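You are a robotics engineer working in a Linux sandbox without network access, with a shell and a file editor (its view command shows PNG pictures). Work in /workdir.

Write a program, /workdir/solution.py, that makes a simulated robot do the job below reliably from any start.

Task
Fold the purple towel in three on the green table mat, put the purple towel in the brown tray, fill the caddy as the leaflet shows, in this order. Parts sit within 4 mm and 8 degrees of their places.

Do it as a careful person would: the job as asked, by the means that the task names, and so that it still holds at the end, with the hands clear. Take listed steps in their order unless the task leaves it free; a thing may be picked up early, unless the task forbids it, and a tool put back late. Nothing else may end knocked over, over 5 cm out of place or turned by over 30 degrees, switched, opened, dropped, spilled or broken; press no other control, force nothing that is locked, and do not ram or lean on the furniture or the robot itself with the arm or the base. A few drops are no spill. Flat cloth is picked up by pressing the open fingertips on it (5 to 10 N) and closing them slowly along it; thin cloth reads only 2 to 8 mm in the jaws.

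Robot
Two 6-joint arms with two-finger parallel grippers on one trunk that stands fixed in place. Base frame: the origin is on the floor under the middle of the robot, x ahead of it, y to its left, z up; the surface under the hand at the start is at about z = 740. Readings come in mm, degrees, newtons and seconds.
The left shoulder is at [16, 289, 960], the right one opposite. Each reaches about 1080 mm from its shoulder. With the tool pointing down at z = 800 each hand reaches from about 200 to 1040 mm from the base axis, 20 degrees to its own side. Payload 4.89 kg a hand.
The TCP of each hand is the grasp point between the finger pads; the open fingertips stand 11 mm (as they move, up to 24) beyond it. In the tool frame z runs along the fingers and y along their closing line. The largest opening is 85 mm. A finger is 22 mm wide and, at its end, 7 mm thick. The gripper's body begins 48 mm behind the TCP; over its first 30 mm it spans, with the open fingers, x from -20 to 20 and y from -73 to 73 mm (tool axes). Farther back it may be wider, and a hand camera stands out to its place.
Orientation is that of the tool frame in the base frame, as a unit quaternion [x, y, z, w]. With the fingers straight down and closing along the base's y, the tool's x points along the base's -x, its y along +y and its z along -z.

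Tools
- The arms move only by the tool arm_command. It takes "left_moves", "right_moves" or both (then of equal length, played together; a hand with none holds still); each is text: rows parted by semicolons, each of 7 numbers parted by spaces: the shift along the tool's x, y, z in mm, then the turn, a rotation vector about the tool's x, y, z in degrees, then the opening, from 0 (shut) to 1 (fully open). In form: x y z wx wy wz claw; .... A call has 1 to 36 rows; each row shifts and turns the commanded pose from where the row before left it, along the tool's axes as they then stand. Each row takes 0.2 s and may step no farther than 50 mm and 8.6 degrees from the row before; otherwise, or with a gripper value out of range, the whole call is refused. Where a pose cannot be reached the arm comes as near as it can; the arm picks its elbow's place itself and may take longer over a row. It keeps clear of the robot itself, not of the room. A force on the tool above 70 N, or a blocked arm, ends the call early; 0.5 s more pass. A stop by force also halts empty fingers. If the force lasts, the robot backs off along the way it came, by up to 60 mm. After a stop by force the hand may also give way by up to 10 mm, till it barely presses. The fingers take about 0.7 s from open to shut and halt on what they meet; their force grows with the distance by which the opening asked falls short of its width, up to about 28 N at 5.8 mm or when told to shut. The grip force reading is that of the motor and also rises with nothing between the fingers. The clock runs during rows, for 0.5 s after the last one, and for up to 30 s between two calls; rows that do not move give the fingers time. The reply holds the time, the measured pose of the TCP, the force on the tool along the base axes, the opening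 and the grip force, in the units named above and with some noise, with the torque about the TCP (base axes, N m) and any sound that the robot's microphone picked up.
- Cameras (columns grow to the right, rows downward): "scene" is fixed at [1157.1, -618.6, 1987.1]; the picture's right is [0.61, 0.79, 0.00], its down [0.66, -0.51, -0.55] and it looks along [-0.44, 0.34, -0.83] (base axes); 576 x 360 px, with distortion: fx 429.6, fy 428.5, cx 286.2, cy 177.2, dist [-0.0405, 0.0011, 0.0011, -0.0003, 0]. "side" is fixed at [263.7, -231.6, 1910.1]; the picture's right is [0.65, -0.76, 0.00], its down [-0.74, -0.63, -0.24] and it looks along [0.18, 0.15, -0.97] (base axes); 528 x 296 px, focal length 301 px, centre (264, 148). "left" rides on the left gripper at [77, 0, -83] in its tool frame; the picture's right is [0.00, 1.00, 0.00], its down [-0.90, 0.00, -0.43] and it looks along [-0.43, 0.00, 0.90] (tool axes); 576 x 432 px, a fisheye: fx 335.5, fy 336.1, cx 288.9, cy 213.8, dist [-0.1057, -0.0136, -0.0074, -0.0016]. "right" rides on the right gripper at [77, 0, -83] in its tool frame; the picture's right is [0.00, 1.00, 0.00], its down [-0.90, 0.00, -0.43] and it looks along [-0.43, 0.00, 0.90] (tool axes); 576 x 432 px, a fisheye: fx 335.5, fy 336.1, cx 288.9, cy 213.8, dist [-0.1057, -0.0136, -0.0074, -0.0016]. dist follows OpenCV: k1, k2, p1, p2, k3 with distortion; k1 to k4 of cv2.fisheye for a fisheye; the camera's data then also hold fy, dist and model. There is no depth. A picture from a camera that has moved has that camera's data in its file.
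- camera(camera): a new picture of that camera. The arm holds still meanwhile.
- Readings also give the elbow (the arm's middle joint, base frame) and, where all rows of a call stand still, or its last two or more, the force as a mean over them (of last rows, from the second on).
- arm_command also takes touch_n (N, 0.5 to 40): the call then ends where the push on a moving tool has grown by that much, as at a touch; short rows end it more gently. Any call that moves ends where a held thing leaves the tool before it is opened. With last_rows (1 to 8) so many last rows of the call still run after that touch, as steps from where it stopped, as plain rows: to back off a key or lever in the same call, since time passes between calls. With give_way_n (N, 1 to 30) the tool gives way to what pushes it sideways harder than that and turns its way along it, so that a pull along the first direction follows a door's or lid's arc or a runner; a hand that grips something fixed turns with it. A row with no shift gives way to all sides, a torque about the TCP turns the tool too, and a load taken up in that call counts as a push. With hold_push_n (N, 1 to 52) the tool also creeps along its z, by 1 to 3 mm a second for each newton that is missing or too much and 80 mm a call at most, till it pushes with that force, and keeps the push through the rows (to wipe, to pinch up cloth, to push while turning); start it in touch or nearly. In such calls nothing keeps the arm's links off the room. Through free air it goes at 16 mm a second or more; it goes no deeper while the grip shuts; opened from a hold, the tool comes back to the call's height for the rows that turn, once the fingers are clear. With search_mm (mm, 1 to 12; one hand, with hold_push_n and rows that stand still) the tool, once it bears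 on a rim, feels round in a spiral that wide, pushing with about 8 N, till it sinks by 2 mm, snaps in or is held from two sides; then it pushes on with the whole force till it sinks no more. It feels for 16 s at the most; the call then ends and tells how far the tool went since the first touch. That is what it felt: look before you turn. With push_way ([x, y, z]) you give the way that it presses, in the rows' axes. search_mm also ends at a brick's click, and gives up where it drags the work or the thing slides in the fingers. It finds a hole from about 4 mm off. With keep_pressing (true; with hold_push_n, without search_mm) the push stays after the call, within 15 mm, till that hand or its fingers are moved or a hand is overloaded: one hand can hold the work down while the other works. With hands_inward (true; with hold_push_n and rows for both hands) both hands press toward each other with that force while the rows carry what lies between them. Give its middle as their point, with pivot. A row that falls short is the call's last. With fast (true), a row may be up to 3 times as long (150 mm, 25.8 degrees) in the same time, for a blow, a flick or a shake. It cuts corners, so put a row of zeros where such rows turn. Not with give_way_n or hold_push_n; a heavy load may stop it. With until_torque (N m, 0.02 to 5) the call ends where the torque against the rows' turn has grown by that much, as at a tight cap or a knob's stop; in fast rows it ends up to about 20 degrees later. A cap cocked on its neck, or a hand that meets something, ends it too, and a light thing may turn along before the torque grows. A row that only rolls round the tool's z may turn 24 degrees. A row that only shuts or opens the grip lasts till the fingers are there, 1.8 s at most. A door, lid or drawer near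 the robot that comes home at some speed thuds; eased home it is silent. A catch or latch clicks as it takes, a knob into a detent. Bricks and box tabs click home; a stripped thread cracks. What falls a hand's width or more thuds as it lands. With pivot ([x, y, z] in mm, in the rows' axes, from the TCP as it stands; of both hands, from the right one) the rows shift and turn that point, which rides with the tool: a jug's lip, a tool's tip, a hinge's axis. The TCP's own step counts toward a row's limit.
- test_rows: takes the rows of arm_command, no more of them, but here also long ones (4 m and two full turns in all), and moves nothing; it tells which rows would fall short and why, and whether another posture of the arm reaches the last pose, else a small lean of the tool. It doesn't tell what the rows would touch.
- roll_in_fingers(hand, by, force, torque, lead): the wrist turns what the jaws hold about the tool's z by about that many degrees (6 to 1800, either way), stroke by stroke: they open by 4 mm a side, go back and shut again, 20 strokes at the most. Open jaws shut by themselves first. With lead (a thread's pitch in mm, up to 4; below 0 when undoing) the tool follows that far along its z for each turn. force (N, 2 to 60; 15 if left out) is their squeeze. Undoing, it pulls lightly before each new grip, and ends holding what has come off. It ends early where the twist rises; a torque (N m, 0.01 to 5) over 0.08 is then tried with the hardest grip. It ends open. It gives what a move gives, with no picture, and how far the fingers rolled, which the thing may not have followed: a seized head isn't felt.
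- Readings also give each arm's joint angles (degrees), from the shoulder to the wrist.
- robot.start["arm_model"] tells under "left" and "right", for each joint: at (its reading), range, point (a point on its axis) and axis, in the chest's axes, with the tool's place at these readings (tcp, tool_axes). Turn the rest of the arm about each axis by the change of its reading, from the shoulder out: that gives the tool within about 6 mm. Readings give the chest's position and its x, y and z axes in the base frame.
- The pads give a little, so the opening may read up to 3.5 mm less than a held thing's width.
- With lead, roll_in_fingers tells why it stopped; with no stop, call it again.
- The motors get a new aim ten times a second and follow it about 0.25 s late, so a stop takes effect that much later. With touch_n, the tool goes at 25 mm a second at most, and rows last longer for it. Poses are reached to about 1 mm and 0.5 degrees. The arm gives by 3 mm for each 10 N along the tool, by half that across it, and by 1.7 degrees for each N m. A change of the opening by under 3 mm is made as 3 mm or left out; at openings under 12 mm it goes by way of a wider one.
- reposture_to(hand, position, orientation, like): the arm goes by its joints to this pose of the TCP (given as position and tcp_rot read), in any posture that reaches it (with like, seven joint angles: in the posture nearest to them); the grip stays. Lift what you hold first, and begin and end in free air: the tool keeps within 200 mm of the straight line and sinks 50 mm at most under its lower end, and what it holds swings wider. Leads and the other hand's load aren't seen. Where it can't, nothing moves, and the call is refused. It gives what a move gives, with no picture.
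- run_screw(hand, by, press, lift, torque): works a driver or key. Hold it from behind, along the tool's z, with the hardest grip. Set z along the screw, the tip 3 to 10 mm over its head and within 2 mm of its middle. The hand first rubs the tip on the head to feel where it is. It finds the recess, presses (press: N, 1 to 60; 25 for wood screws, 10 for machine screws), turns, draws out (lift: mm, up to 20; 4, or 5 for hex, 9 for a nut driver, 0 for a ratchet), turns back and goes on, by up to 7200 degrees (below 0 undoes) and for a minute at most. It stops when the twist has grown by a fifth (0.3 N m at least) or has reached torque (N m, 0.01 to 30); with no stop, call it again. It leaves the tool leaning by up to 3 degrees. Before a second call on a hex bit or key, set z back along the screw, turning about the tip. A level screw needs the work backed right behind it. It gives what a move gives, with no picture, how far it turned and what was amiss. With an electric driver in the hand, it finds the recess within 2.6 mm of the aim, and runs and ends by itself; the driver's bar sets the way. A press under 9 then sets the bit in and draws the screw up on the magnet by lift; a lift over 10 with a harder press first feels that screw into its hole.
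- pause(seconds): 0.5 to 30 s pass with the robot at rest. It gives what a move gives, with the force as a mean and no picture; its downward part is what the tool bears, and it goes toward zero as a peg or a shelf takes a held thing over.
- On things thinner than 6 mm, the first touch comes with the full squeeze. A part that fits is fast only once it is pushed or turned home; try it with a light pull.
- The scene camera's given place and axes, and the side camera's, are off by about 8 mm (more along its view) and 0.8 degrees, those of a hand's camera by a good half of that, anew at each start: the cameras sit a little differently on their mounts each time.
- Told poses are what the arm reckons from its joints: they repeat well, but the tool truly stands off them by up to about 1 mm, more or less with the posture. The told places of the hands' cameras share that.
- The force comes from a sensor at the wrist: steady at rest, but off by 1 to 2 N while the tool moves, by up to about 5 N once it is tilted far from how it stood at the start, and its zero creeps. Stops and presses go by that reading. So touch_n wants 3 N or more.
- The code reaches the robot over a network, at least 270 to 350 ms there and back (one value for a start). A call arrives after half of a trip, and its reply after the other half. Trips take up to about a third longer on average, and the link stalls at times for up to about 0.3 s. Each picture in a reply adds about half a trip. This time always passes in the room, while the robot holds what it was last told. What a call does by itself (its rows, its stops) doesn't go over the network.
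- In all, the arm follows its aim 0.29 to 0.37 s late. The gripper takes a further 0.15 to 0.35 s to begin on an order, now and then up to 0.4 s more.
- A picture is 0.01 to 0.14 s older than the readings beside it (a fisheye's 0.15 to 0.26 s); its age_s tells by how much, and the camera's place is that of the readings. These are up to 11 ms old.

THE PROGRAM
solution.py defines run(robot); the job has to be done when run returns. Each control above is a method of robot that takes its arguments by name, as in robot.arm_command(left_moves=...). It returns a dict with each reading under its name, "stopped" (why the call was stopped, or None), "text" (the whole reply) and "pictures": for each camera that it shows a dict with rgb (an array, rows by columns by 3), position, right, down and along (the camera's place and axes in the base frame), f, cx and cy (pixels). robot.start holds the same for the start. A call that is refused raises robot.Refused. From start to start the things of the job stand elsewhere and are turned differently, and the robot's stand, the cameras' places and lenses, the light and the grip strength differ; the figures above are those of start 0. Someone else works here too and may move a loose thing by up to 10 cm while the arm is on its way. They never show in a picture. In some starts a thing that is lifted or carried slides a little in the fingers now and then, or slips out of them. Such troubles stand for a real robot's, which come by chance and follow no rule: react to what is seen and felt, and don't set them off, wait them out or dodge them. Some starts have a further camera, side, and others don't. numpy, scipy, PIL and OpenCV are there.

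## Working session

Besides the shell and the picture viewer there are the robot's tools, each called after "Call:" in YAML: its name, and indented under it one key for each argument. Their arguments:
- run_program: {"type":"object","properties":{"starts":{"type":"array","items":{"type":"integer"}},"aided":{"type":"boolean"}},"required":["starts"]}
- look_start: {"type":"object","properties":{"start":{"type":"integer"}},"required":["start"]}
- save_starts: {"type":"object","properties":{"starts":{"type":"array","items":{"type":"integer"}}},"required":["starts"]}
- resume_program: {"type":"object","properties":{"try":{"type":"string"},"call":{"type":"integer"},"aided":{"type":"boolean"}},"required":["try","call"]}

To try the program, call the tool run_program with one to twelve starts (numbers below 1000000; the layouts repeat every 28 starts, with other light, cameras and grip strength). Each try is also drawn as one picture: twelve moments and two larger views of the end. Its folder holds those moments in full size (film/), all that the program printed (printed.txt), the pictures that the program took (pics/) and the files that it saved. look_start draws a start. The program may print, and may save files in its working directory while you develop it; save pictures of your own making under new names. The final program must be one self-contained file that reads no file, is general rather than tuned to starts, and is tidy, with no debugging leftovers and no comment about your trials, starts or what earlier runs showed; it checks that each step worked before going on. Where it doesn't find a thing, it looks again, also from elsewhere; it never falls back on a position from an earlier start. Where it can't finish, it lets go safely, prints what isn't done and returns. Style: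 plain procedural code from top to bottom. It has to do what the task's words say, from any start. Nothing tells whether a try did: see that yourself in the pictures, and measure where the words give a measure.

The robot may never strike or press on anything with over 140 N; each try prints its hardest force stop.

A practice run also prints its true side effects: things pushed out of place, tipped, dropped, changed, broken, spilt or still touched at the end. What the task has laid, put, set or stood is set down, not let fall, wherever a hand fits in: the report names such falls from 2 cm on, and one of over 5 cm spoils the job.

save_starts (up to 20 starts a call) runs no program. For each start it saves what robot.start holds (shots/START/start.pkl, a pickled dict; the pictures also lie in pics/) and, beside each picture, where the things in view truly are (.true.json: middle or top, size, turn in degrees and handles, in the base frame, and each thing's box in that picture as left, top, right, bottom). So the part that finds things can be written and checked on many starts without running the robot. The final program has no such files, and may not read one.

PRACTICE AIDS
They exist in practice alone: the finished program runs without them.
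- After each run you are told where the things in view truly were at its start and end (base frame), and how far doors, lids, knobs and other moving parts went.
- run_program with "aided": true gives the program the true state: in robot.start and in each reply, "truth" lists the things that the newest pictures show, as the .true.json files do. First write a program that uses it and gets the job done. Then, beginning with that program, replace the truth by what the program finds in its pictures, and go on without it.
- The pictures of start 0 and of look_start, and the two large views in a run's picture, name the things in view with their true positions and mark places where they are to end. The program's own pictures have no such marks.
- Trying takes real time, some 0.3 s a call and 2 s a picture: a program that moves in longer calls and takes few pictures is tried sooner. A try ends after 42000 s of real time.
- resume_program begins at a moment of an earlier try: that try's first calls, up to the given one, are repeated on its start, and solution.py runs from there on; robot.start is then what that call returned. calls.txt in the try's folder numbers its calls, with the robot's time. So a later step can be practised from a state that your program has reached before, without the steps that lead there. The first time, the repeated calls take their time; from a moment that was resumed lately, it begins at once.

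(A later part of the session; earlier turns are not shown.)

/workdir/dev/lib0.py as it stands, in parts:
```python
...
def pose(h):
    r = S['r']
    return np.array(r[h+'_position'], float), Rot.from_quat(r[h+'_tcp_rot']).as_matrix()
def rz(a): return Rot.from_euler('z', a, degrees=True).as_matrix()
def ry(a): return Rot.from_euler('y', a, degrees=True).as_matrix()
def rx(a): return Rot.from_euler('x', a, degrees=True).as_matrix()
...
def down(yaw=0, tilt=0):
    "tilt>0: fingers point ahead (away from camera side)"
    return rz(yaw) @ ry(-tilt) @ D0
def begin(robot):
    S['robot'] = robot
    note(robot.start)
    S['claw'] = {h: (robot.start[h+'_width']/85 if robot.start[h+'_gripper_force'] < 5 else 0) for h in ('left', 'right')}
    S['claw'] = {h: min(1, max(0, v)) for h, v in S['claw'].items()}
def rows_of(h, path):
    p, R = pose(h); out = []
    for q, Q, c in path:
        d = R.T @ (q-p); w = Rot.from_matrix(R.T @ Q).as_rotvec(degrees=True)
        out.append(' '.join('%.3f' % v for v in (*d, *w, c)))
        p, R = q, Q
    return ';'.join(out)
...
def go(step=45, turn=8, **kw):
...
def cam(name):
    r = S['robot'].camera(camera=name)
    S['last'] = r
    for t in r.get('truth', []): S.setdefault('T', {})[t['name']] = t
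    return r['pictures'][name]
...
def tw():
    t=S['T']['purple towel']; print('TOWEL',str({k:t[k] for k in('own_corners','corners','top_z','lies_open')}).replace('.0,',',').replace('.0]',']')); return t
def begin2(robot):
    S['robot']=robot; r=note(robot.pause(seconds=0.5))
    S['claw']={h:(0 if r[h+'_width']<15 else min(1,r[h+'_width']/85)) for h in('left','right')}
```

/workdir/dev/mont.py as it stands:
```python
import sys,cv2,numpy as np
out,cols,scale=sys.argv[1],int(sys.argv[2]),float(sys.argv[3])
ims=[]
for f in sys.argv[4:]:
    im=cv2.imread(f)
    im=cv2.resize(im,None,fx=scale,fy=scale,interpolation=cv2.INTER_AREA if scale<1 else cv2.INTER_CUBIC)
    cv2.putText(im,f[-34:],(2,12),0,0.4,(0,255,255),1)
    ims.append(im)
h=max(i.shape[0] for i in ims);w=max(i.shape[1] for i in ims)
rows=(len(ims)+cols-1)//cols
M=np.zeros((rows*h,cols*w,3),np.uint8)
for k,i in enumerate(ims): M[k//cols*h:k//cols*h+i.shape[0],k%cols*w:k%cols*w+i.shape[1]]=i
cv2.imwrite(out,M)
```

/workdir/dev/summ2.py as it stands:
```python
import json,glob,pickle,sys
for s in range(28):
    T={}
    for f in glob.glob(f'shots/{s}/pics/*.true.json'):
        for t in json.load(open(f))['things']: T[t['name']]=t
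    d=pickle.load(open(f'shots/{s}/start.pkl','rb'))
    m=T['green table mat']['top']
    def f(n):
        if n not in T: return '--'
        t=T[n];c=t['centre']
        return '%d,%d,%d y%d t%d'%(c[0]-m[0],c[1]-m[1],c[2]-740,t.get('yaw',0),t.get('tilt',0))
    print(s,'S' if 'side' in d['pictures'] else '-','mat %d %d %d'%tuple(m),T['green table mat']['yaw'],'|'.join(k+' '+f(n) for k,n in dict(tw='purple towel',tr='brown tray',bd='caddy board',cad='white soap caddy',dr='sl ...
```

```bash
cd /workdir; d=$(ls -d runs/* | tail -1); python3 dev/mont.py /tmp/m.jpg 4 0.8 $(ls $d/pics/*.png | tail -4); cut -c1-260 $d/log.txt
```

```text
t=52.7 [('left', [499.9, 199.6, 1000.4], [-0.1, 1.6, -0.6], 85.1), ('right', [434.6, -109.4, 1020.8], [-1.3, 0.2, -0.2], 85.1)] None []
t=57.5 [('right', [297.8, -60.5, 772.0], [-0.1, -0.1, 1.0], 70.4)] None []
t=64.5 [('right', [299.2, -59.9, 773.9], [2.5, 0.0, 8.9], 12.5)] None []
t=69.1 [('right', [480.1, -60.3, 1045.3], [-0.2, -0.1, -0.8], 12.0)] None []
t=73.9 [('left', [449.5, -179.6, 1000.1], [0.1, 1.5, -0.6], 85.1), ('right', [542.8, -509.0, 1050.2], [0.3, 0.1, -0.6], 12.0)] None []
t=79.1 [('right', [330.4, -542.4, 786.3], [1.0, -0.5, 4.9], 12.0)] None []
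t=82.2 [('right', [301.2, -543.3, 782.1], [0.5, 0.1, 0.9], 61.1)] None ["right hand out of reach, approached as far as the arm can: row 7 (row 7: the arm would meet the robot's body; short by 5.0 mm and 0.0 degrees)"]
```

View /tmp/m.jpg

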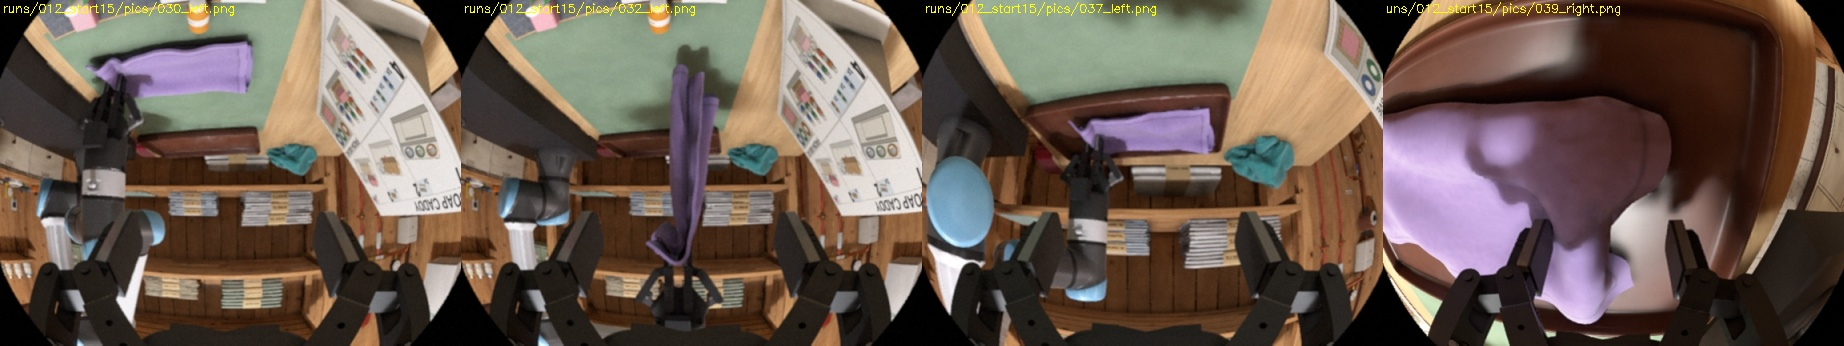

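```bash
cd /workdir; cat > dev/e5.py <<'E'
Z=np.array([0,0,1.])
def tip(w): return 24-57.15+np.sqrt(57.15**2-(w/2-5.5)**2)
def run(robot):
    begin2(robot)
    p=np.array([492,-52,0.]); op=80/85
    go(left=[((450,200,1000),down(-90,55),1)],right=[(p+900*Z,down(90),op)])
    go(right=[(p+800*Z,),(p+769*Z,None,None,4)])
    go(right=[(None,None,op,5),(None,None,0,12),(None,None,0,2)],hold_push_n=8)
    go(right=[((480,-52,850),),((420,-52,970),),((350,-52,1050),)],step=25)
    cam('left');tw()
    c=np.array([404,-529,0.]); u=rz(8)[:,0]
    go(right=[(c-u*60+1050*Z,down(98))],left=[((450,-180,1000),down(-90,45))],step=30)
    go(right=[(c-u*135+1020*Z,rz(8)@ry(10)@down(90)),(c-u*135+975*Z,),(c-u*95+940*Z,),(c+u*45+820*Z,),(c+u*70+788*Z,)],step=20)
    go(right=[(None,None,0,3)],hold_push_n=5)
    cam('left');tw()
    q=pose('right')[0]; R=pose('right')[1]
    def lead(w): return R@np.array([0,-w/2,tip(w)])
    go(right=[(q+lead(12)-lead(w)+u*(w-12)*1.3,None,w/85) for w in np.linspace(12,50,8)]+[(None,None,None,2)])
    cam('left');tw()
    q=pose('right')[0]
    go(right=[(q+100*Z,),(c+u*30+1000*Z,down(0,-20),1)])
    cam('right');tw()
E
cat dev/lib0.py dev/e5.py > solution.py
```

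```text
(no output)
```

Call:
resume_program:
  try: "006_start15"
  call: 15
  aided: true

```text
start 15: the program ran to its end; ended at 90 s after 14 calls; force stops 0; side effects: none; picture: runs/013_start15/film.png
truly, at the start (base frame, mm): purple towel middle [405.0, -160.0, 743.0], its own corners [[249.0, -383.0, 744.0], [547.0, -386.0, 743.0], [552.0, 56.0, 744.0], [258.0, 59.0, 743.0]], 100% lying open; green table mat top [405.0, -160.0, 740.0], turned -90.0 degrees; tray top [404.0, -529.0, 745.0], turned -82.0 degrees; white soap caddy middle [482.0, 185.0, 759.0], turned -90.0 degrees; slatted drainer middle [249.0, 244.0, 756.0], turned -72.0 degrees; pink soap middle [318.0, 133.0, 757.0], turned 83.0 degrees; small orange bottle middle [462.0, 83.0, 762.0], turned -78.0 degrees; small green bottle middle [358.0, 195.0, 784.0], turned 97.0 degrees; small blue bottle middle [350.0, 247.0, 784.0], turned -90.0 degrees; caddy board middle [390.0, 185.0, 744.0], turned -90.0 degrees; green linen box middle [559.0, 371.0, 775.0], turned -92.0 degrees; leaflet middle [752.0, -45.0, 873.0], turned -76.0 degrees; brown tray middle [404.0, -529.0, 754.0], turned -82.0 degrees; teal t-shirt middle [740.0, -663.0, 770.0], its own corners (two of the hem, then the upper outer ends) [[686.0, -679.0, 741.0], [698.0, -617.0, 741.0], [722.0, -567.0, 741.0], [785.0, -681.0, 741.0]], the middle of its top edge [728.0, -612.0, 773.0], 21% lying open
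truly, at the end (base frame, mm): purple towel middle [407.0, -526.0, 762.0], its own corners [[278.0, -437.0, 748.0], [496.0, -447.0, 748.0], [505.0, -548.0, 748.0], [288.0, -509.0, 759.0]], 28% lying open; green table mat top [405.0, -160.0, 740.0], turned -90.0 degrees; tray top [404.0, -529.0, 745.0], turned -82.0 degrees; white soap caddy middle [482.0, 185.0, 759.0], turned -90.0 degrees; slatted drainer middle [249.0, 244.0, 756.0], turned -72.0 degrees; pink soap middle [318.0, 133.0, 757.0], turned 83.0 degrees; small orange bottle middle [464.0, 87.0, 762.0], turned -66.0 degrees; small green bottle middle [358.0, 195.0, 784.0], turned 97.0 degrees; small blue bottle middle [350.0, 247.0, 784.0], turned -90.0 degrees; brown tray middle [404.0, -529.0, 754.0], turned -82.0 degrees; leaflet middle [752.0, -45.0, 873.0], turned -76.0 degrees; teal t-shirt middle [740.0, -663.0, 770.0], its own corners (two of the hem, then the upper outer ends) [[686.0, -679.0, 741.0], [698.0, -617.0, 741.0], [722.0, -567.0, 741.0], [785.0, -681.0, 741.0]], the middle of its top edge [728.0, -612.0, 773.0], 21% lying open; banded pack of pillowcases middle [328.0, -936.0, 967.0], turned 179.0 degrees; banded pack of pillowcases middle [328.0, -936.0, 932.0], turned -178.0 degrees; banded pack of pillowcases middle [327.0, -936.0, 897.0], turned -178.0 degrees; caddy board middle [390.0, 185.0, 744.0], turned -90.0 degrees
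TOWEL {'own_corners': [[333, 58, 839], [386, 15, 1013], [402, -80, 1008], [306, -55, 816]], 'corners': [[333, 58, 839], [325, -114, 998], [403, -94, 1004], [333, 58, 839]], 'top_z': 1056, 'lies_open': 0.09}
TOWEL {'own_corners': [[270, -438, 748], [495, -452, 749], [504, -549, 748], [281, -510, 759]], 'corners': [[261, -591, 758], [489, -585, 772], [495, -452, 749], [270, -438, 748]], 'top_z': 803, 'lies_open': 0.27}
TOWEL {'own_corners': [[278, -437, 748], [496, -447, 748], [505, -548, 748], [288, -509, 759]], 'corners': [[268, -590, 759], [497, -586, 769], [511, -450, 774], [278, -437, 748]], 'top_z': 799, 'lies_open': 0.28}
TOWEL {'own_corners': [[278, -437, 748], [496, -447, 748], [505, -548, 748], [288, -509, 759]], 'corners': [[268, -590, 758], [510, -576, 768], [507, -449, 776], [278, -437, 748]], 'top_z': 801, 'lies_open': 0.28}
```

```bash
cd /workdir; d=$(ls -d runs/* | tail -1); python3 dev/mont.py /tmp/m.jpg 4 0.8 $(ls $d/pics/*.png | tail -4); cut -c1-260 $d/log.txt
```

```text
t=53.3 [('left', [450.2, 199.8, 999.9], [0.2, 1.5, -0.3], 85.1), ('right', [491.9, -52.3, 899.8], [-0.5, -0.3, 0.3], 79.2)] None []
t=55.8 [('right', [491.7, -51.3, 768.8], [-0.2, -0.3, 0.6], 79.2)] None []
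t=64.0 [('right', [492.5, -51.3, 775.3], [-0.9, -0.4, 8.0], 13.6)] None []
t=68.0 [('right', [350.4, -51.8, 1046.5], [-0.1, -0.1, -0.2], 12.8)] None []
t=73.1 [('left', [448.7, -180.2, 1000.4], [0.4, 1.8, -0.2], 85.1), ('right', [342.1, -536.5, 1049.0], [-0.5, 0.0, -0.6], 12.8)] None []
t=78.7 [('right', [475.3, -518.6, 789.7], [-4.3, 0.0, 5.8], 12.8)] None []
t=80.3 [('right', [475.4, -518.6, 789.7], [-4.0, -0.2, 5.8], 12.8)] None []
t=84.8 [('right', [504.8, -514.3, 788.4], [-1.7, -0.5, 0.4], 49.9)] None []
t=89.5 [('right', [434.4, -524.8, 999.8], [-1.4, 0.0, -0.2], 85.1)] None []
```

View /tmp/m.jpg

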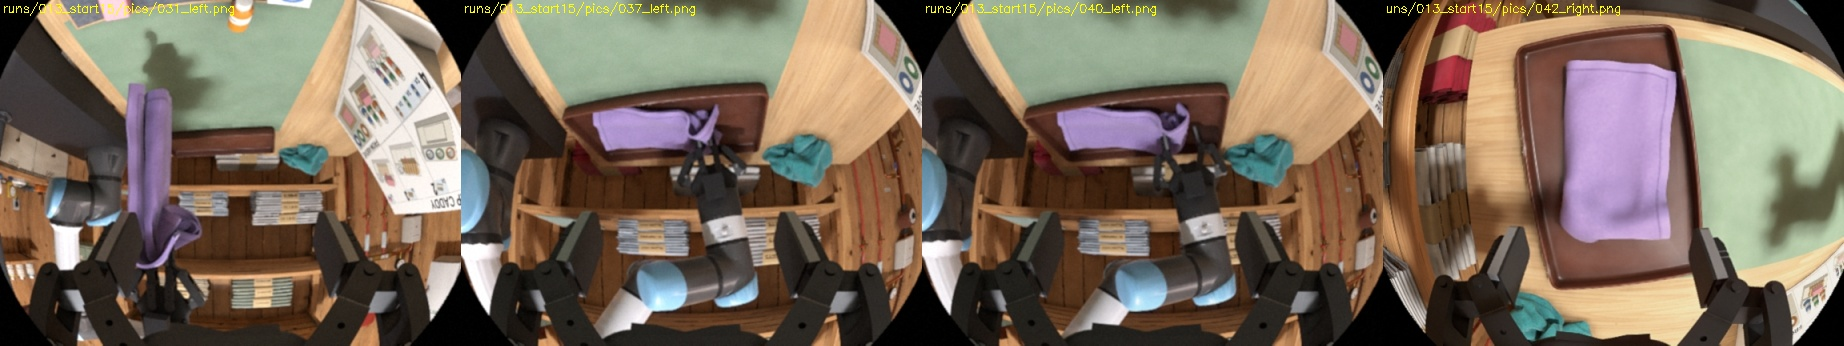

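```bash
cd /workdir; cat > dev/e5.py <<'E'
Z=np.array([0,0,1.])
def tip(w): return 24-57.15+np.sqrt(57.15**2-(w/2-5.5)**2)
def run(robot):
    begin2(robot)
    p=np.array([280,-60,0.]); op=1
    go(left=[((450,200,1000),down(-90,55),1)],right=[(p+900*Z,down(0,0),op)])
    go(right=[(p+800*Z,),(p+768*Z,None,None,4)])
    go(right=[(None,None,op,4),(None,None,0,14),(None,None,0,2)],hold_push_n=8)
    go(right=[((300,-60,850),down(0,-25)),((380,-60,980),down(0,-55)),((480,-60,1090),down(0,-60))],step=30)
    c=np.array([404,-529,0.]); u=rz(8)[:,0]
    go(right=[(c+u*140+1090*Z,down(8,-60))],left=[((450,-180,1000),down(-90,45))],step=35)
    go(right=[(c+u*140+1025*Z,),(c+u*95+985*Z,down(8,-60)),(c-u*80+835*Z,down(8,-25)),(c-u*122+800*Z,down(8,-15))],step=20)
    go(right=[(None,None,1,1),(c-u*122+900*Z,None,0.6)])
    cam('left');tw()
    go(right=[(c+u*110+850*Z,down(8),0.7),(c+u*110+772*Z,None,None,5)])
    go(right=[(None,None,None,3),(c+u*135+772*Z,None,None,5),(c+u*100+772*Z,None,None,7),(c+u*125+772*Z,None,None,5)],hold_push_n=4)
    cam('left');tw()
    go(right=[(c+u*100+900*Z,),(c+u*30+1000*Z,down(0,-20),1)])
    cam('right');tw()
E
cat dev/lib0.py dev/e5.py > solution.py
```

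```text
(no output)
```

Call:
resume_program:
  try: "006_start15"
  call: 15
  aided: true

```text
start 15: the program ran to its end; ended at 93 s after 14 calls; force stops 0; side effects: none; picture: runs/014_start15/film.png
truly, at the start (base frame, mm): purple towel middle [405.0, -160.0, 743.0], its own corners [[249.0, -383.0, 744.0], [547.0, -386.0, 743.0], [552.0, 56.0, 744.0], [258.0, 59.0, 743.0]], 100% lying open; green table mat top [405.0, -160.0, 740.0], turned -90.0 degrees; tray top [404.0, -529.0, 745.0], turned -82.0 degrees; white soap caddy middle [482.0, 185.0, 759.0], turned -90.0 degrees; slatted drainer middle [249.0, 244.0, 756.0], turned -72.0 degrees; pink soap middle [318.0, 133.0, 757.0], turned 83.0 degrees; small orange bottle middle [462.0, 83.0, 762.0], turned -78.0 degrees; small green bottle middle [358.0, 195.0, 784.0], turned 97.0 degrees; small blue bottle middle [350.0, 247.0, 784.0], turned -90.0 degrees; caddy board middle [390.0, 185.0, 744.0], turned -90.0 degrees; green linen box middle [559.0, 371.0, 775.0], turned -92.0 degrees; leaflet middle [752.0, -45.0, 873.0], turned -76.0 degrees; brown tray middle [404.0, -529.0, 754.0], turned -82.0 degrees; teal t-shirt middle [740.0, -663.0, 770.0], its own corners (two of the hem, then the upper outer ends) [[686.0, -679.0, 741.0], [698.0, -617.0, 741.0], [722.0, -567.0, 741.0], [785.0, -681.0, 741.0]], the middle of its top edge [728.0, -612.0, 773.0], 21% lying open
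truly, at the end (base frame, mm): purple towel middle [407.0, -520.0, 758.0], its own corners [[249.0, -492.0, 749.0], [529.0, -410.0, 769.0], [557.0, -531.0, 755.0], [284.0, -581.0, 778.0]], 32% lying open; green table mat top [405.0, -160.0, 740.0], turned -90.0 degrees; tray top [404.0, -529.0, 745.0], turned -82.0 degrees; white soap caddy middle [482.0, 185.0, 759.0], turned -90.0 degrees; slatted drainer middle [249.0, 244.0, 756.0], turned -72.0 degrees; pink soap middle [318.0, 133.0, 757.0], turned 83.0 degrees; small orange bottle middle [464.0, 87.0, 762.0], turned -66.0 degrees; small green bottle middle [358.0, 195.0, 784.0], turned 97.0 degrees; small blue bottle middle [350.0, 247.0, 784.0], turned -90.0 degrees; brown tray middle [404.0, -529.0, 754.0], turned -82.0 degrees; leaflet middle [752.0, -45.0, 873.0], turned -76.0 degrees; teal t-shirt middle [740.0, -663.0, 770.0], its own corners (two of the hem, then the upper outer ends) [[686.0, -679.0, 741.0], [698.0, -617.0, 741.0], [722.0, -567.0, 741.0], [785.0, -681.0, 741.0]], the middle of its top edge [728.0, -612.0, 773.0], 21% lying open; banded pack of pillowcases middle [328.0, -936.0, 967.0], turned 179.0 degrees; banded pack of pillowcases middle [328.0, -936.0, 932.0], turned -178.0 degrees; banded pack of pillowcases middle [327.0, -936.0, 897.0], turned -178.0 degrees; caddy board middle [390.0, 185.0, 744.0], turned -90.0 degrees
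TOWEL {'own_corners': [[240, -518, 748], [515, -412, 773], [557, -528, 756], [275, -591, 771]], 'corners': [[240, -518, 748], [269, -603, 763], [553, -560, 763], [515, -412, 773]], 'top_z': 796, 'lies_open': 0.32}
TOWEL {'own_corners': [[249, -492, 749], [530, -412, 770], [556, -532, 754], [284, -580, 778]], 'corners': [[249, -492, 749], [277, -599, 759], [559, -560, 756], [530, -412, 770]], 'top_z': 794, 'lies_open': 0.32}
TOWEL {'own_corners': [[249, -492, 749], [529, -410, 769], [557, -531, 755], [284, -581, 778]], 'corners': [[249, -492, 749], [277, -599, 759], [560, -561, 754], [529, -410, 769]], 'top_z': 794, 'lies_open': 0.32}
```

```bash
cd /workdir; cat > dev/e6.py <<'E'
Z=np.array([0,0,1.])
def run(robot):
    begin2(robot)
    P={'left':np.array([280,-16,0.]),'right':np.array([526,-6,0.])}; op=50/85
    go(**{h:[(P[h]+900*Z,down(0),op),(P[h]+800*Z,),(P[h]+777*Z,None,None,2)] for h in P})
    go(**{h:[(None,None,op,4),(None,None,0,10),(None,None,0,2)] for h in P},hold_push_n=8)
    cam('scene');tw()
    go(**{h:[(P[h]+(0,-20,840),),(P[h]+(0,-90,930),),(P[h]+(0,-160,930),),(P[h]+(0,-160,868),),(P[h]+(0,-220,835),rx(20)@down()),(P[h]+(0,-262,790),rx(35)@down()),(P[h]+(0,-268,778),rx(35)@down())] for h in P},step=20)
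    cam('scene');tw()
    go(**{h:[(None,None,0.45,3),(P[h]+(0,-293,790),None,None,3),(P[h]+(0,-293,900),down())] for h in P},step=30)
    go(left=[((400,200,1000),down(0),1)],right=[((435,-200,1000),down(0,-20),1)])
    cam('right');tw()
E
cat dev/lib0.py dev/e6.py > solution.py
```

```text
(no output)
```

Call:
resume_program:
  try: "006_start15"
  call: 15
  aided: true

```text
start 15: the program ran to its end; ended at 73 s after 9 calls; force stops 0; side effects: gt towel is still touched; picture: runs/015_start15/film.png
truly, at the start (base frame, mm): purple towel middle [405.0, -160.0, 743.0], its own corners [[249.0, -383.0, 744.0], [547.0, -386.0, 743.0], [552.0, 56.0, 744.0], [258.0, 59.0, 743.0]], 100% lying open; green table mat top [405.0, -160.0, 740.0], turned -90.0 degrees; tray top [404.0, -529.0, 745.0], turned -82.0 degrees; white soap caddy middle [482.0, 185.0, 759.0], turned -90.0 degrees; slatted drainer middle [249.0, 244.0, 756.0], turned -72.0 degrees; pink soap middle [318.0, 133.0, 757.0], turned 83.0 degrees; small orange bottle middle [462.0, 83.0, 762.0], turned -78.0 degrees; small green bottle middle [358.0, 195.0, 784.0], turned 97.0 degrees; small blue bottle middle [350.0, 247.0, 784.0], turned -90.0 degrees; caddy board middle [390.0, 185.0, 744.0], turned -90.0 degrees; green linen box middle [559.0, 371.0, 775.0], turned -92.0 degrees; leaflet middle [752.0, -45.0, 873.0], turned -76.0 degrees; brown tray middle [404.0, -529.0, 754.0], turned -82.0 degrees; teal t-shirt middle [740.0, -663.0, 770.0], its own corners (two of the hem, then the upper outer ends) [[686.0, -679.0, 741.0], [698.0, -617.0, 741.0], [722.0, -567.0, 741.0], [785.0, -681.0, 741.0]], the middle of its top edge [728.0, -612.0, 773.0], 21% lying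 open
truly, at the end (base frame, mm): purple towel middle [425.0, -208.0, 754.0], its own corners [[265.0, -281.0, 781.0], [528.0, -295.0, 798.0], [562.0, -211.0, 750.0], [284.0, -182.0, 754.0]], 40% lying open; green table mat top [405.0, -160.0, 740.0], turned -90.0 degrees; tray top [404.0, -529.0, 745.0], turned -82.0 degrees; white soap caddy middle [482.0, 185.0, 759.0], turned -90.0 degrees; slatted drainer middle [249.0, 244.0, 756.0], turned -72.0 degrees; pink soap middle [318.0, 133.0, 757.0], turned 83.0 degrees; small orange bottle middle [464.0, 87.0, 762.0], turned -66.0 degrees; small green bottle middle [358.0, 195.0, 784.0], turned 97.0 degrees; small blue bottle middle [350.0, 247.0, 784.0], turned -90.0 degrees; brown tray middle [404.0, -529.0, 754.0], turned -82.0 degrees; leaflet middle [752.0, -45.0, 873.0], turned -76.0 degrees; teal t-shirt middle [740.0, -663.0, 770.0], its own corners (two of the hem, then the upper outer ends) [[686.0, -679.0, 741.0], [698.0, -617.0, 741.0], [722.0, -567.0, 741.0], [785.0, -681.0, 741.0]], the middle of its top edge [728.0, -612.0, 773.0], 21% lying open
TOWEL {'own_corners': [[252, 1, 749], [542, 4, 745], [555, -87, 767], [264, -84, 759]], 'corners': [[252, 1, 749], [258, -117, 748], [554, -103, 765], [549, 5, 744]], 'top_z': 774, 'lies_open': 0.29}
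TOWEL {'own_corners': [[252, -246, 767], [543, -249, 768], [562, -211, 749], [283, -183, 752]], 'corners': [[255, -272, 784], [539, -265, 785], [562, -183, 753], [365, -73, 758]], 'top_z': 789, 'lies_open': 0.32}
TOWEL {'own_corners': [[265, -281, 781], [528, -295, 798], [562, -211, 750], [284, -182, 754]], 'corners': [[255, -288, 755], [528, -295, 798], [559, -172, 759], [366, -71, 743]], 'top_z': 798, 'lies_open': 0.4}
```

```bash
cd /workdir; python3 dev/mont.py /tmp/m.jpg 3 0.8 $(ls runs/014*/pics/*.png | tail -3) $(ls runs/015*/pics/*.png | tail -3); cut -c1-200 runs/01[45]*/log.txt
```

```text
t=52.6 [('left', [450.0, 199.5, 999.9], [-0.4, 1.9, -0.1], 85.1), ('right', [280.4, -60.9, 900.0], [-0.3, 0.1, 0.5], 85.1)] None []
t=55.1 [('right', [279.3, -59.7, 768.2], [-0.3, 0.1, 1.5], 85.1)] None []
t=63.7 [('right', [280.0, -59.4, 773.7], [-1.4, -0.1, 8.4], 14.4)] None []
t=67.7 [('right', [480.0, -61.7, 1087.0], [-3.3, -0.4, -1.6], 13.6)] None []
t=72.3 [('left', [450.5, -179.2, 1001.4], [0.6, 1.9, -0.6], 85.1), ('right', [541.1, -510.2, 1089.5], [-3.1, -0.3, -1.6], 13.6)] None []
t=77.9 [('right', [284.1, -545.8, 801.4], [-0.2, 0.3, 0.0], 13.6)] None []
t=80.5 [('right', [282.4, -546.2, 899.2], [-1.2, 0.0, -0.4], 51.2)] None []
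t=84.3 [('right', [513.5, -514.0, 773.6], [0.3, -0.2, 4.9], 60.5)] None []
t=89.3 [('right', [525.7, -512.6, 773.0], [-4.0, -0.7, 4.2], 60.5)] None []
t=92.1 [('right', [434.2, -524.4, 999.0], [-1.3, -0.3, -0.1], 85.1)] None []
t=52.5 [('left', [279.0, -15.9, 778.0], [0.2, 0.2, 0.3], 49.9), ('right', [525.6, -5.7, 777.0], [-0.4, -0.2, 0.1], 50.4)] None []
t=59.5 [('left', [279.7, -15.5, 772.1], [1.5, 1.1, 8.8], 4.5), ('right', [525.1, -5.0, 772.6], [-1.4, 2.0, 7.9], 9.9)] None []
t=66.2 [('left', [278.8, -271.3, 796.7], [0.5, -2.3, 0.4], 4.0), ('right', [525.9, -269.3, 787.1], [-0.8, 0.5, 0.5], 9.1)] None ['left hand out of reach, approached as far as the arm can: row 26 (row 
t=70.0 [('left', [279.0, -287.3, 792.8], [0.5, -1.6, 0.2], 38.1), ('right', [526.0, -288.8, 789.1], [-0.1, 0.9, -0.5], 38.4)] None ['left hand out of reach, approached as far as the arm can: row 5 (ro
t=71.9 [('left', [280.2, -281.1, 795.8], [0.3, -1.8, -0.5], 41.9), ('right', [520.1, -283.3, 802.9], [0.2, 0.4, -0.4], 42.4)] None ['left hand out of reach, approached as far as the arm can: row 1 (ro
```

View /tmp/m.jpg

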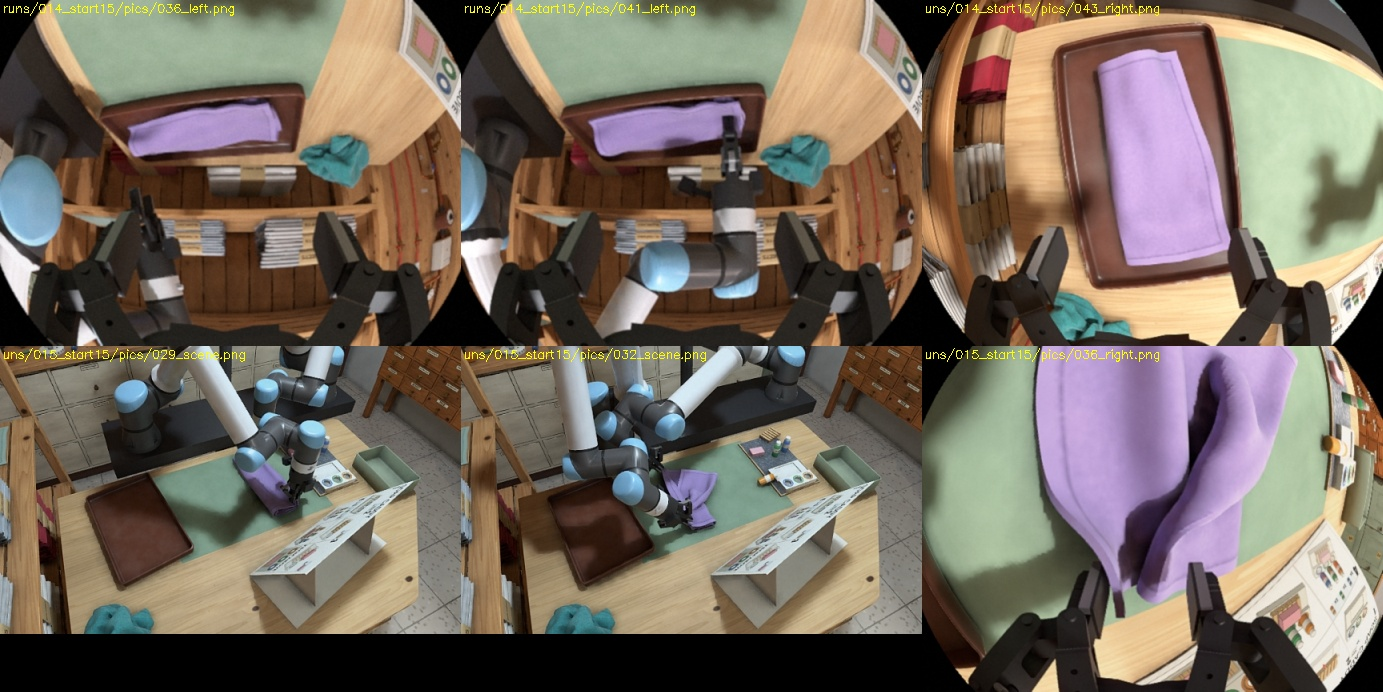

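```bash
cd /workdir; cat > dev/e5.py <<'E'
Z=np.array([0,0,1.])
def tip(w): return 24-57.15+np.sqrt(57.15**2-(w/2-5.5)**2)
def run(robot):
    begin2(robot)
    p=np.array([280,-60,0.]); op=1
    go(left=[((450,200,1000),down(-90,35),1)],right=[(p+900*Z,down(0,0),op)])
    go(right=[(p+800*Z,),(p+768*Z,None,None,4)])
    go(right=[(None,None,op,4),(None,None,0,14),(None,None,0,2)],hold_push_n=8)
    cam('right')
    go(right=[((300,-60,850),down(0,-25)),((380,-60,980),down(0,-55)),((450,-100,1090),down(0,-60)),((450,-370,1090),down(-90,-60)),(None,None,None,8)],step=30)
    go(right=[((450,-370,1025),),((450,-325,985),),((450,-150,835),down(-90,-20)),((450,-105,808),down(-90,-10))],step=20)
    go(left=[((450,100,870),down(-90,35))])
    cam('right');cam('left');tw()
    go(right=[((450,-60,780),down(-90,0))],step=7)
    cam('right');tw()
    go(right=[(None,None,0,3)],hold_push_n=7)
    q=pose('right')[0]; a=pose('right')[1][:,2]
    go(right=[(q-a*(tip(w)-tip(15)),None,w/85) for w in np.linspace(15,85,12)]+[(None,None,1,2)])
    cam('right');tw()
    go(right=[(q+130*Z,)])
    cam('left');tw()
E
cat dev/lib0.py dev/e5.py > solution.py
```

```text
(no output)
```

Call:
resume_program:
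  try: "006_start15"
  call: 15
  aided: true

```text
start 15: the program ran to its end; ended at 95 s after 17 calls; force stops 0; side effects: none; picture: runs/016_start15/film.png
truly, at the start (base frame, mm): purple towel middle [405.0, -160.0, 743.0], its own corners [[249.0, -383.0, 744.0], [547.0, -386.0, 743.0], [552.0, 56.0, 744.0], [258.0, 59.0, 743.0]], 100% lying open; green table mat top [405.0, -160.0, 740.0], turned -90.0 degrees; tray top [404.0, -529.0, 745.0], turned -82.0 degrees; white soap caddy middle [482.0, 185.0, 759.0], turned -90.0 degrees; slatted drainer middle [249.0, 244.0, 756.0], turned -72.0 degrees; pink soap middle [318.0, 133.0, 757.0], turned 83.0 degrees; small orange bottle middle [462.0, 83.0, 762.0], turned -78.0 degrees; small green bottle middle [358.0, 195.0, 784.0], turned 97.0 degrees; small blue bottle middle [350.0, 247.0, 784.0], turned -90.0 degrees; caddy board middle [390.0, 185.0, 744.0], turned -90.0 degrees; green linen box middle [559.0, 371.0, 775.0], turned -92.0 degrees; leaflet middle [752.0, -45.0, 873.0], turned -76.0 degrees; brown tray middle [404.0, -529.0, 754.0], turned -82.0 degrees; teal t-shirt middle [740.0, -663.0, 770.0], its own corners (two of the hem, then the upper outer ends) [[686.0, -679.0, 741.0], [698.0, -617.0, 741.0], [722.0, -567.0, 741.0], [785.0, -681.0, 741.0]], the middle of its top edge [728.0, -612.0, 773.0], 21% lying open
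truly, at the end (base frame, mm): purple towel middle [445.0, -175.0, 752.0], its own corners [[503.0, -16.0, 744.0], [542.0, -307.0, 770.0], [417.0, -335.0, 749.0], [393.0, -50.0, 763.0]], 35% lying open; green table mat top [405.0, -160.0, 740.0], turned -90.0 degrees; tray top [404.0, -529.0, 745.0], turned -82.0 degrees; white soap caddy middle [482.0, 185.0, 759.0], turned -90.0 degrees; slatted drainer middle [249.0, 244.0, 756.0], turned -72.0 degrees; pink soap middle [318.0, 133.0, 757.0], turned 83.0 degrees; small orange bottle middle [464.0, 87.0, 762.0], turned -66.0 degrees; small green bottle middle [358.0, 195.0, 784.0], turned 97.0 degrees; small blue bottle middle [350.0, 247.0, 784.0], turned -90.0 degrees; caddy board middle [390.0, 185.0, 744.0], turned -90.0 degrees; leaflet middle [752.0, -45.0, 873.0], turned -76.0 degrees; green linen box middle [559.0, 371.0, 775.0], turned -92.0 degrees
TOWEL {'own_corners': [[476, -70, 769], [543, -349, 769], [416, -373, 749], [431, -85, 777]], 'corners': [[409, -77, 764], [390, -358, 754], [543, -349, 769], [476, -70, 769]], 'top_z': 821, 'lies_open': 0.28}
TOWEL {'own_corners': [[480, -33, 744], [542, -311, 769], [415, -336, 749], [427, -48, 750]], 'corners': [[404, -46, 757], [391, -322, 755], [542, -311, 769], [480, -33, 744]], 'top_z': 790, 'lies_open': 0.29}
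TOWEL {'own_corners': [[495, -15, 745], [542, -306, 770], [417, -335, 749], [390, -51, 751]], 'corners': [[368, -49, 757], [393, -322, 755], [542, -306, 770], [495, -15, 745]], 'top_z': 772, 'lies_open': 0.34}
TOWEL {'own_corners': [[503, -16, 744], [542, -307, 770], [417, -335, 749], [393, -50, 763]], 'corners': [[366, -47, 757], [393, -322, 755], [542, -307, 770], [503, -16, 744]], 'top_z': 772, 'lies_open': 0.35}
```

```bash
cd /workdir; d=$(ls -d runs/* | tail -1); python3 dev/mont.py /tmp/m.jpg 3 0.9 $(ls $d/pics/*.png | tail -6); cut -c1-200 $d/log.txt
```

```text
t=52.5 [('left', [449.8, 200.6, 1000.4], [-0.1, 1.7, -0.3], 85.1), ('right', [279.8, -60.5, 900.0], [-0.2, -0.1, 0.0], 85.1)] None []
t=54.9 [('right', [280.6, -59.9, 768.5], [-0.4, 0.3, 1.1], 85.1)] None []
t=64.4 [('right', [280.8, -59.7, 774.2], [0.6, -1.8, 8.6], 13.6)] None []
t=73.0 [('right', [451.0, -372.0, 1083.2], [0.0, 0.8, -1.7], 12.8)] None []
t=78.4 [('right', [451.0, -104.7, 809.2], [0.0, 0.1, 0.1], 12.8)] None []
t=80.2 [('left', [449.8, 99.3, 870.4], [0.2, 1.2, -0.4], 85.1)] None []
t=83.9 [('right', [450.3, -59.9, 781.0], [0.0, -1.4, 1.7], 12.8)] None []
t=86.1 [('right', [450.4, -60.1, 778.9], [-0.8, -0.7, 3.6], 12.8)] None []
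t=91.8 [('right', [450.7, -60.0, 764.5], [0.5, -0.4, 2.4], 85.1)] None []
t=94.2 [('right', [449.5, -59.8, 908.0], [-0.1, 0.0, -0.3], 85.1)] None []
```

View /tmp/m.jpg

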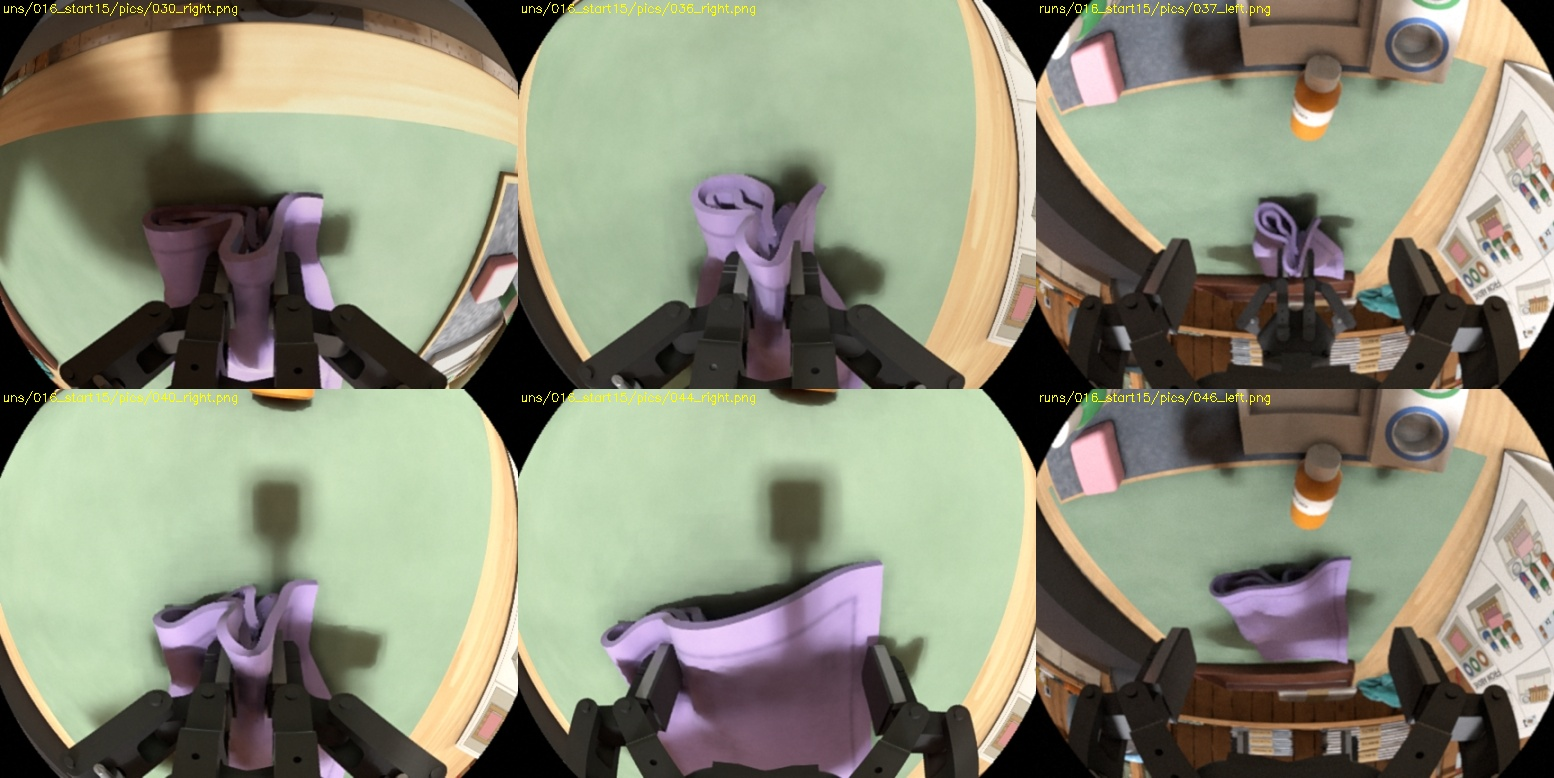

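```bash
cd /workdir
cat > dev/kin.py <<'E'
import numpy as np
from scipy.spatial.transform import Rotation as Rot
UP=np.array([0,0,1.])
BASE={'left':np.array([60,420,960.]),'right':np.array([60,-420,960.])}
def links(h,p,R):
    b=BASE[h]; z=R[:,2]; P=p-242*z; d=P-b; rho=np.hypot(d[0],d[1]); sg=1 if h=='right' else -1
    if rho<140: return None
    az=np.arctan2(d[1],d[0])-sg*np.arcsin(134/rho)
    er=np.array([np.cos(az),np.sin(az),0]); el=sg*np.cross(UP,er)
    a=sg*np.cross(z,el); a/=np.linalg.norm(a)
    W=P-100*a-134*el; r,hh=(W-b)@er,(W-b)[2]; D=np.hypot(r,hh)
    if D>817: return None
    e=np.arctan2(hh,r)+np.arccos(np.clip((425**2+D*D-392**2)/(2*425*D),-1,1))
    u=er*np.cos(e)+UP*np.sin(e); E=b+425*u
    L=dict(base=(b-200*UP,b+20*UP,60),sh=(b+38*el,b+158*el,60),up=(b+138*el,b+138*el+400*u,50),elb=(E+27*el,E+147*el,55),fore=(E+7*el,W+7*el,38),
      w1=(W-13*el,W+127*el,40),w2=(P-110*a,P+10*a,40),w3=(P-20*z,p-110*z,40),palm=(p-63*z-50*R[:,1],p-63*z+50*R[:,1],22),cam=(p-110*z+40*R[:,0],p-88*z+80*R[:,0],20),fing=(p-45*R[:,1],p+45*R[:,1],14))
    return L,D
def segd(a,b):
    t=np.linspace(0,1,25)[:,None]; A=a[0]+t*(a[1]-a[0]); v=b[1]-b[0]
    s=np.clip((A-b[0])@v/(v@v),0,1)[:,None]
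    return np.linalg.norm(A-b[0]-s*v,axis=1).min()-a[2]-b[2]
E
cat > dev/e7.py <<'E'
import pickle,re
def line(h,q,Q,n=36):
    p,R=pose(h); v=Rot.from_matrix(R.T@Q).as_rotvec()
    return [(p+(np.array(q)-p)*s,R@Rot.from_rotvec(v*s).as_matrix(),1) for s in np.arange(1,n+1)/n]
def run(robot):
    begin(robot); rng=np.random.default_rng(0); out=[]
    def lean(m):
        a=rng.uniform(0,6.28); return Rot.from_rotvec(np.array([np.cos(a),np.sin(a),0])*rng.uniform(0,m),degrees=True).as_matrix()
    def test(P):
        r=robot.test_rows(**{h+'_moves':rows_of(h,p) for h,p in P.items()}); out.append((P,r['text']))
    go(left=[((450,330,900),down(),1)],right=[((450,-330,900),down(),1)]); go(left=[(None,)])
    for i in range(120):
        h=['left','right'][i%2]; s=1 if h=='left' else -1
        test({h:line(h,(rng.uniform(130,280),s*rng.uniform(130,620),rng.uniform(760,1050) if i%3==0 else rng.uniform(760,880)),lean(50 if i%4<2 else 5)@down(rng.uniform(-120,120)))})
    go(left=[((330,-150,850),down(),1)],right=[((590,-150,850),down(),1)]); go(left=[(None,)])
    for i in range(80):
        x=rng.uniform(270,480); y=rng.uniform(-520,-380); z=rng.uniform(765,900); L=rx(rng.uniform(-10,40))
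        test({'left':line('left',(x,y,z),L@lean(15)@down()),'right':line('right',(x+rng.uniform(220,260),y,z),L@lean(15)@down())})
    pickle.dump(out,open('probe.pkl','wb'))
E
cat dev/lib0.py dev/e7.py > solution.py
```

```text
(no output)
```

Call:
run_program:
  starts: [2]
  aided: true

```text
start 2: the program ran to its end; ended at 83 s after 204 calls; force stops 0; side effects: none; picture: runs/017_start2/film.png
truly, at the start (base frame, mm): purple towel middle [605.0, -159.0, 743.0], its own corners [[449.0, -383.0, 744.0], [747.0, -386.0, 743.0], [755.0, 56.0, 745.0], [457.0, 59.0, 743.0]], 100% lying open; green table mat top [605.0, -160.0, 740.0], turned -90.0 degrees; tray top [602.0, -544.0, 745.0], turned -79.0 degrees; white soap caddy middle [710.0, 136.0, 759.0], turned 154.0 degrees; slatted drainer middle [444.0, 288.0, 754.0], turned -74.0 degrees; pink soap middle [517.0, 29.0, 755.0], turned -8.0 degrees; small orange bottle middle [491.0, 98.0, 784.0], turned 84.0 degrees; small green bottle middle [586.0, 100.0, 784.0], turned -100.0 degrees; small blue bottle middle [613.0, 267.0, 784.0], turned 24.0 degrees; green linen box middle [750.0, 372.0, 775.0], turned -89.0 degrees; brown tray middle [602.0, -544.0, 754.0], turned -79.0 degrees; caddy board middle [577.0, 182.0, 744.0], turned -90.0 degrees
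truly, at the end (base frame, mm): purple towel middle [605.0, -159.0, 743.0], its own corners [[449.0, -383.0, 744.0], [747.0, -386.0, 743.0], [755.0, 56.0, 745.0], [457.0, 59.0, 743.0]], 100% lying open; green table mat top [605.0, -160.0, 740.0], turned -90.0 degrees; tray top [602.0, -544.0, 745.0], turned -79.0 degrees; white soap caddy middle [710.0, 136.0, 759.0], turned 154.0 degrees; slatted drainer middle [444.0, 288.0, 754.0], turned -74.0 degrees; pink soap middle [517.0, 29.0, 755.0], turned -8.0 degrees; small orange bottle middle [491.0, 98.0, 784.0], turned 84.0 degrees; small green bottle middle [586.0, 100.0, 784.0], turned -100.0 degrees; small blue bottle middle [613.0, 267.0, 784.0], turned 24.0 degrees; caddy board middle [577.0, 182.0, 744.0], turned -90.0 degrees; leaflet middle [956.0, -98.0, 873.0], turned -99.0 degrees; brown tray middle [602.0, -544.0, 754.0], turned -79.0 degrees
```

```bash
cd /workdir; cat > dev/an7.py <<'E'
import pickle,re,glob,collections,sys
sys.path.insert(0,'dev')
from kin import *
out=pickle.load(open(glob.glob('runs/*/probe.pkl')[0],'rb'))
G=collections.defaultdict(list)
def own(L):
    return min((segd(L[a],L[b]),a+'-'+b) for a,bs in dict(base='w1 w2 w3 palm cam fing',sh='w1 w2 w3 palm cam fing',up='w1 w2 w3 palm cam fing',fore='palm cam fing').items() for b in bs.split())
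for P,t in out:
    m=re.search(r'row (\d+): ([^;]*);',t)
    k=int(m[1])-1 if m else 35; why=m[2] if m else 'ok'
    Ls={h:links(h,*p[k][:2]) for h,p in P.items()}
    if any(v is None for v in Ls.values()): G[why,'unreach'].append(0); continue
    if len(P)==1:
        (L,D),=Ls.values(); d,n=own(L)
        if 'joint' in why: G[why,'D'].append(int(D))
        elif d>45 and m:
            q=min((min(L[a][0][0],L[a][1][0])-L[a][2],a,int(min(L[a][0][2],L[a][1][2]))) for a in 'w1 w2 w3 palm cam fing'.split()); G[why,'other'].append((int(q[0]),)+q[1:])
        else: G[why,n].append(int(d))
    else:
        A,B=Ls['left'][0],Ls['right'][0]
        d,n=min((segd(A[a],B[b]),a+'-'+b) for a in A for b in B)
        G[why+'2',n if 'joint' not in why else 'D'].append(int(d if 'joint' not in why else Ls['left'][1]))
for k in sorted(G): print(k,sorted(G[k]))
E
python3 dev/an7.py
```

```text
('joint 3 at its end (1 is at the shoulder)', 'unreach') [0, 0, 0, 0, 0, 0, 0, 0, 0, 0, 0, 0, 0, 0, 0, 0, 0, 0, 0, 0, 0, 0, 0, 0, 0, 0, 0, 0, 0, 0, 0, 0, 0, 0, 0, 0, 0, 0, 0, 0, 0, 0, 0, 0, 0, 0, 0, 0, 0, 0, 0]
('ok', 'base-fing') [65, 78]
('ok', 'base-w1') [37, 46]
('ok', 'fore-cam') [64, 72, 76, 90, 132, 133]
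('ok', 'sh-cam') [26, 32, 33, 41, 45, 47, 57, 73, 98, 102, 126]
('ok', 'sh-fing') [47, 55, 70, 89, 106, 120]
('ok', 'sh-palm') [46, 47, 57, 57, 74, 92, 98]
('ok', 'unreach') [0, 0]
('ok', 'up-w2') [59, 68, 71, 103, 109, 117, 118, 120, 122, 139]
('ok2', 'w2-sh') [-11]
('ok2', 'w2-up') [21, 31, 38]
('ok2', 'w2-w2') [13, 24, 29, 59]
('ok2', 'w3-fore') [60]
("the arm can't take that pose from this posture", 'unreach') [0]
('the arm would meet the other arm', 'unreach') [0]
('the arm would meet the other arm2', 'w2-fore') [3]
('the arm would meet the other arm2', 'w2-up') [3, 26]
('the arm would meet the other arm2', 'w2-w1') [3, 6, 12]
('the arm would meet the other arm2', 'w2-w2') [2]
('the arm would meet the other arm2', 'w3-fore') [8, 8, 11, 13, 15, 16, 17, 25, 30, 30]
("the arm would meet the robot's body", 'base-fing') [15, 34]
("the arm would meet the robot's body", 'base-w1') [19, 26, 27, 27, 28, 28, 29, 29, 29, 30, 30, 30, 30, 31, 31, 31, 31, 31, 32, 32, 32, 33, 33, 33, 33, 33, 34, 34, 34, 34, 34, 34, 34, 34, 35, 35, 36, 39]
("the arm would meet the robot's body", 'other') [(25, 'w1', 1274), (50, 'w2', 1050), (127, 'w2', 956)]
("the arm would meet the robot's body", 'sh-cam') [5, 6, 8, 10, 11, 15, 15, 15, 16, 17, 19, 20, 21, 21, 21, 22, 23, 29]
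("the arm would meet the robot's body", 'sh-fing') [13, 27]
("the arm would meet the robot's body", 'sh-palm') [0, 8, 18, 21, 26, 29, 30]
("the arm would meet the robot's body", 'up-w2') [31, 33, 34, 36, 37]
```

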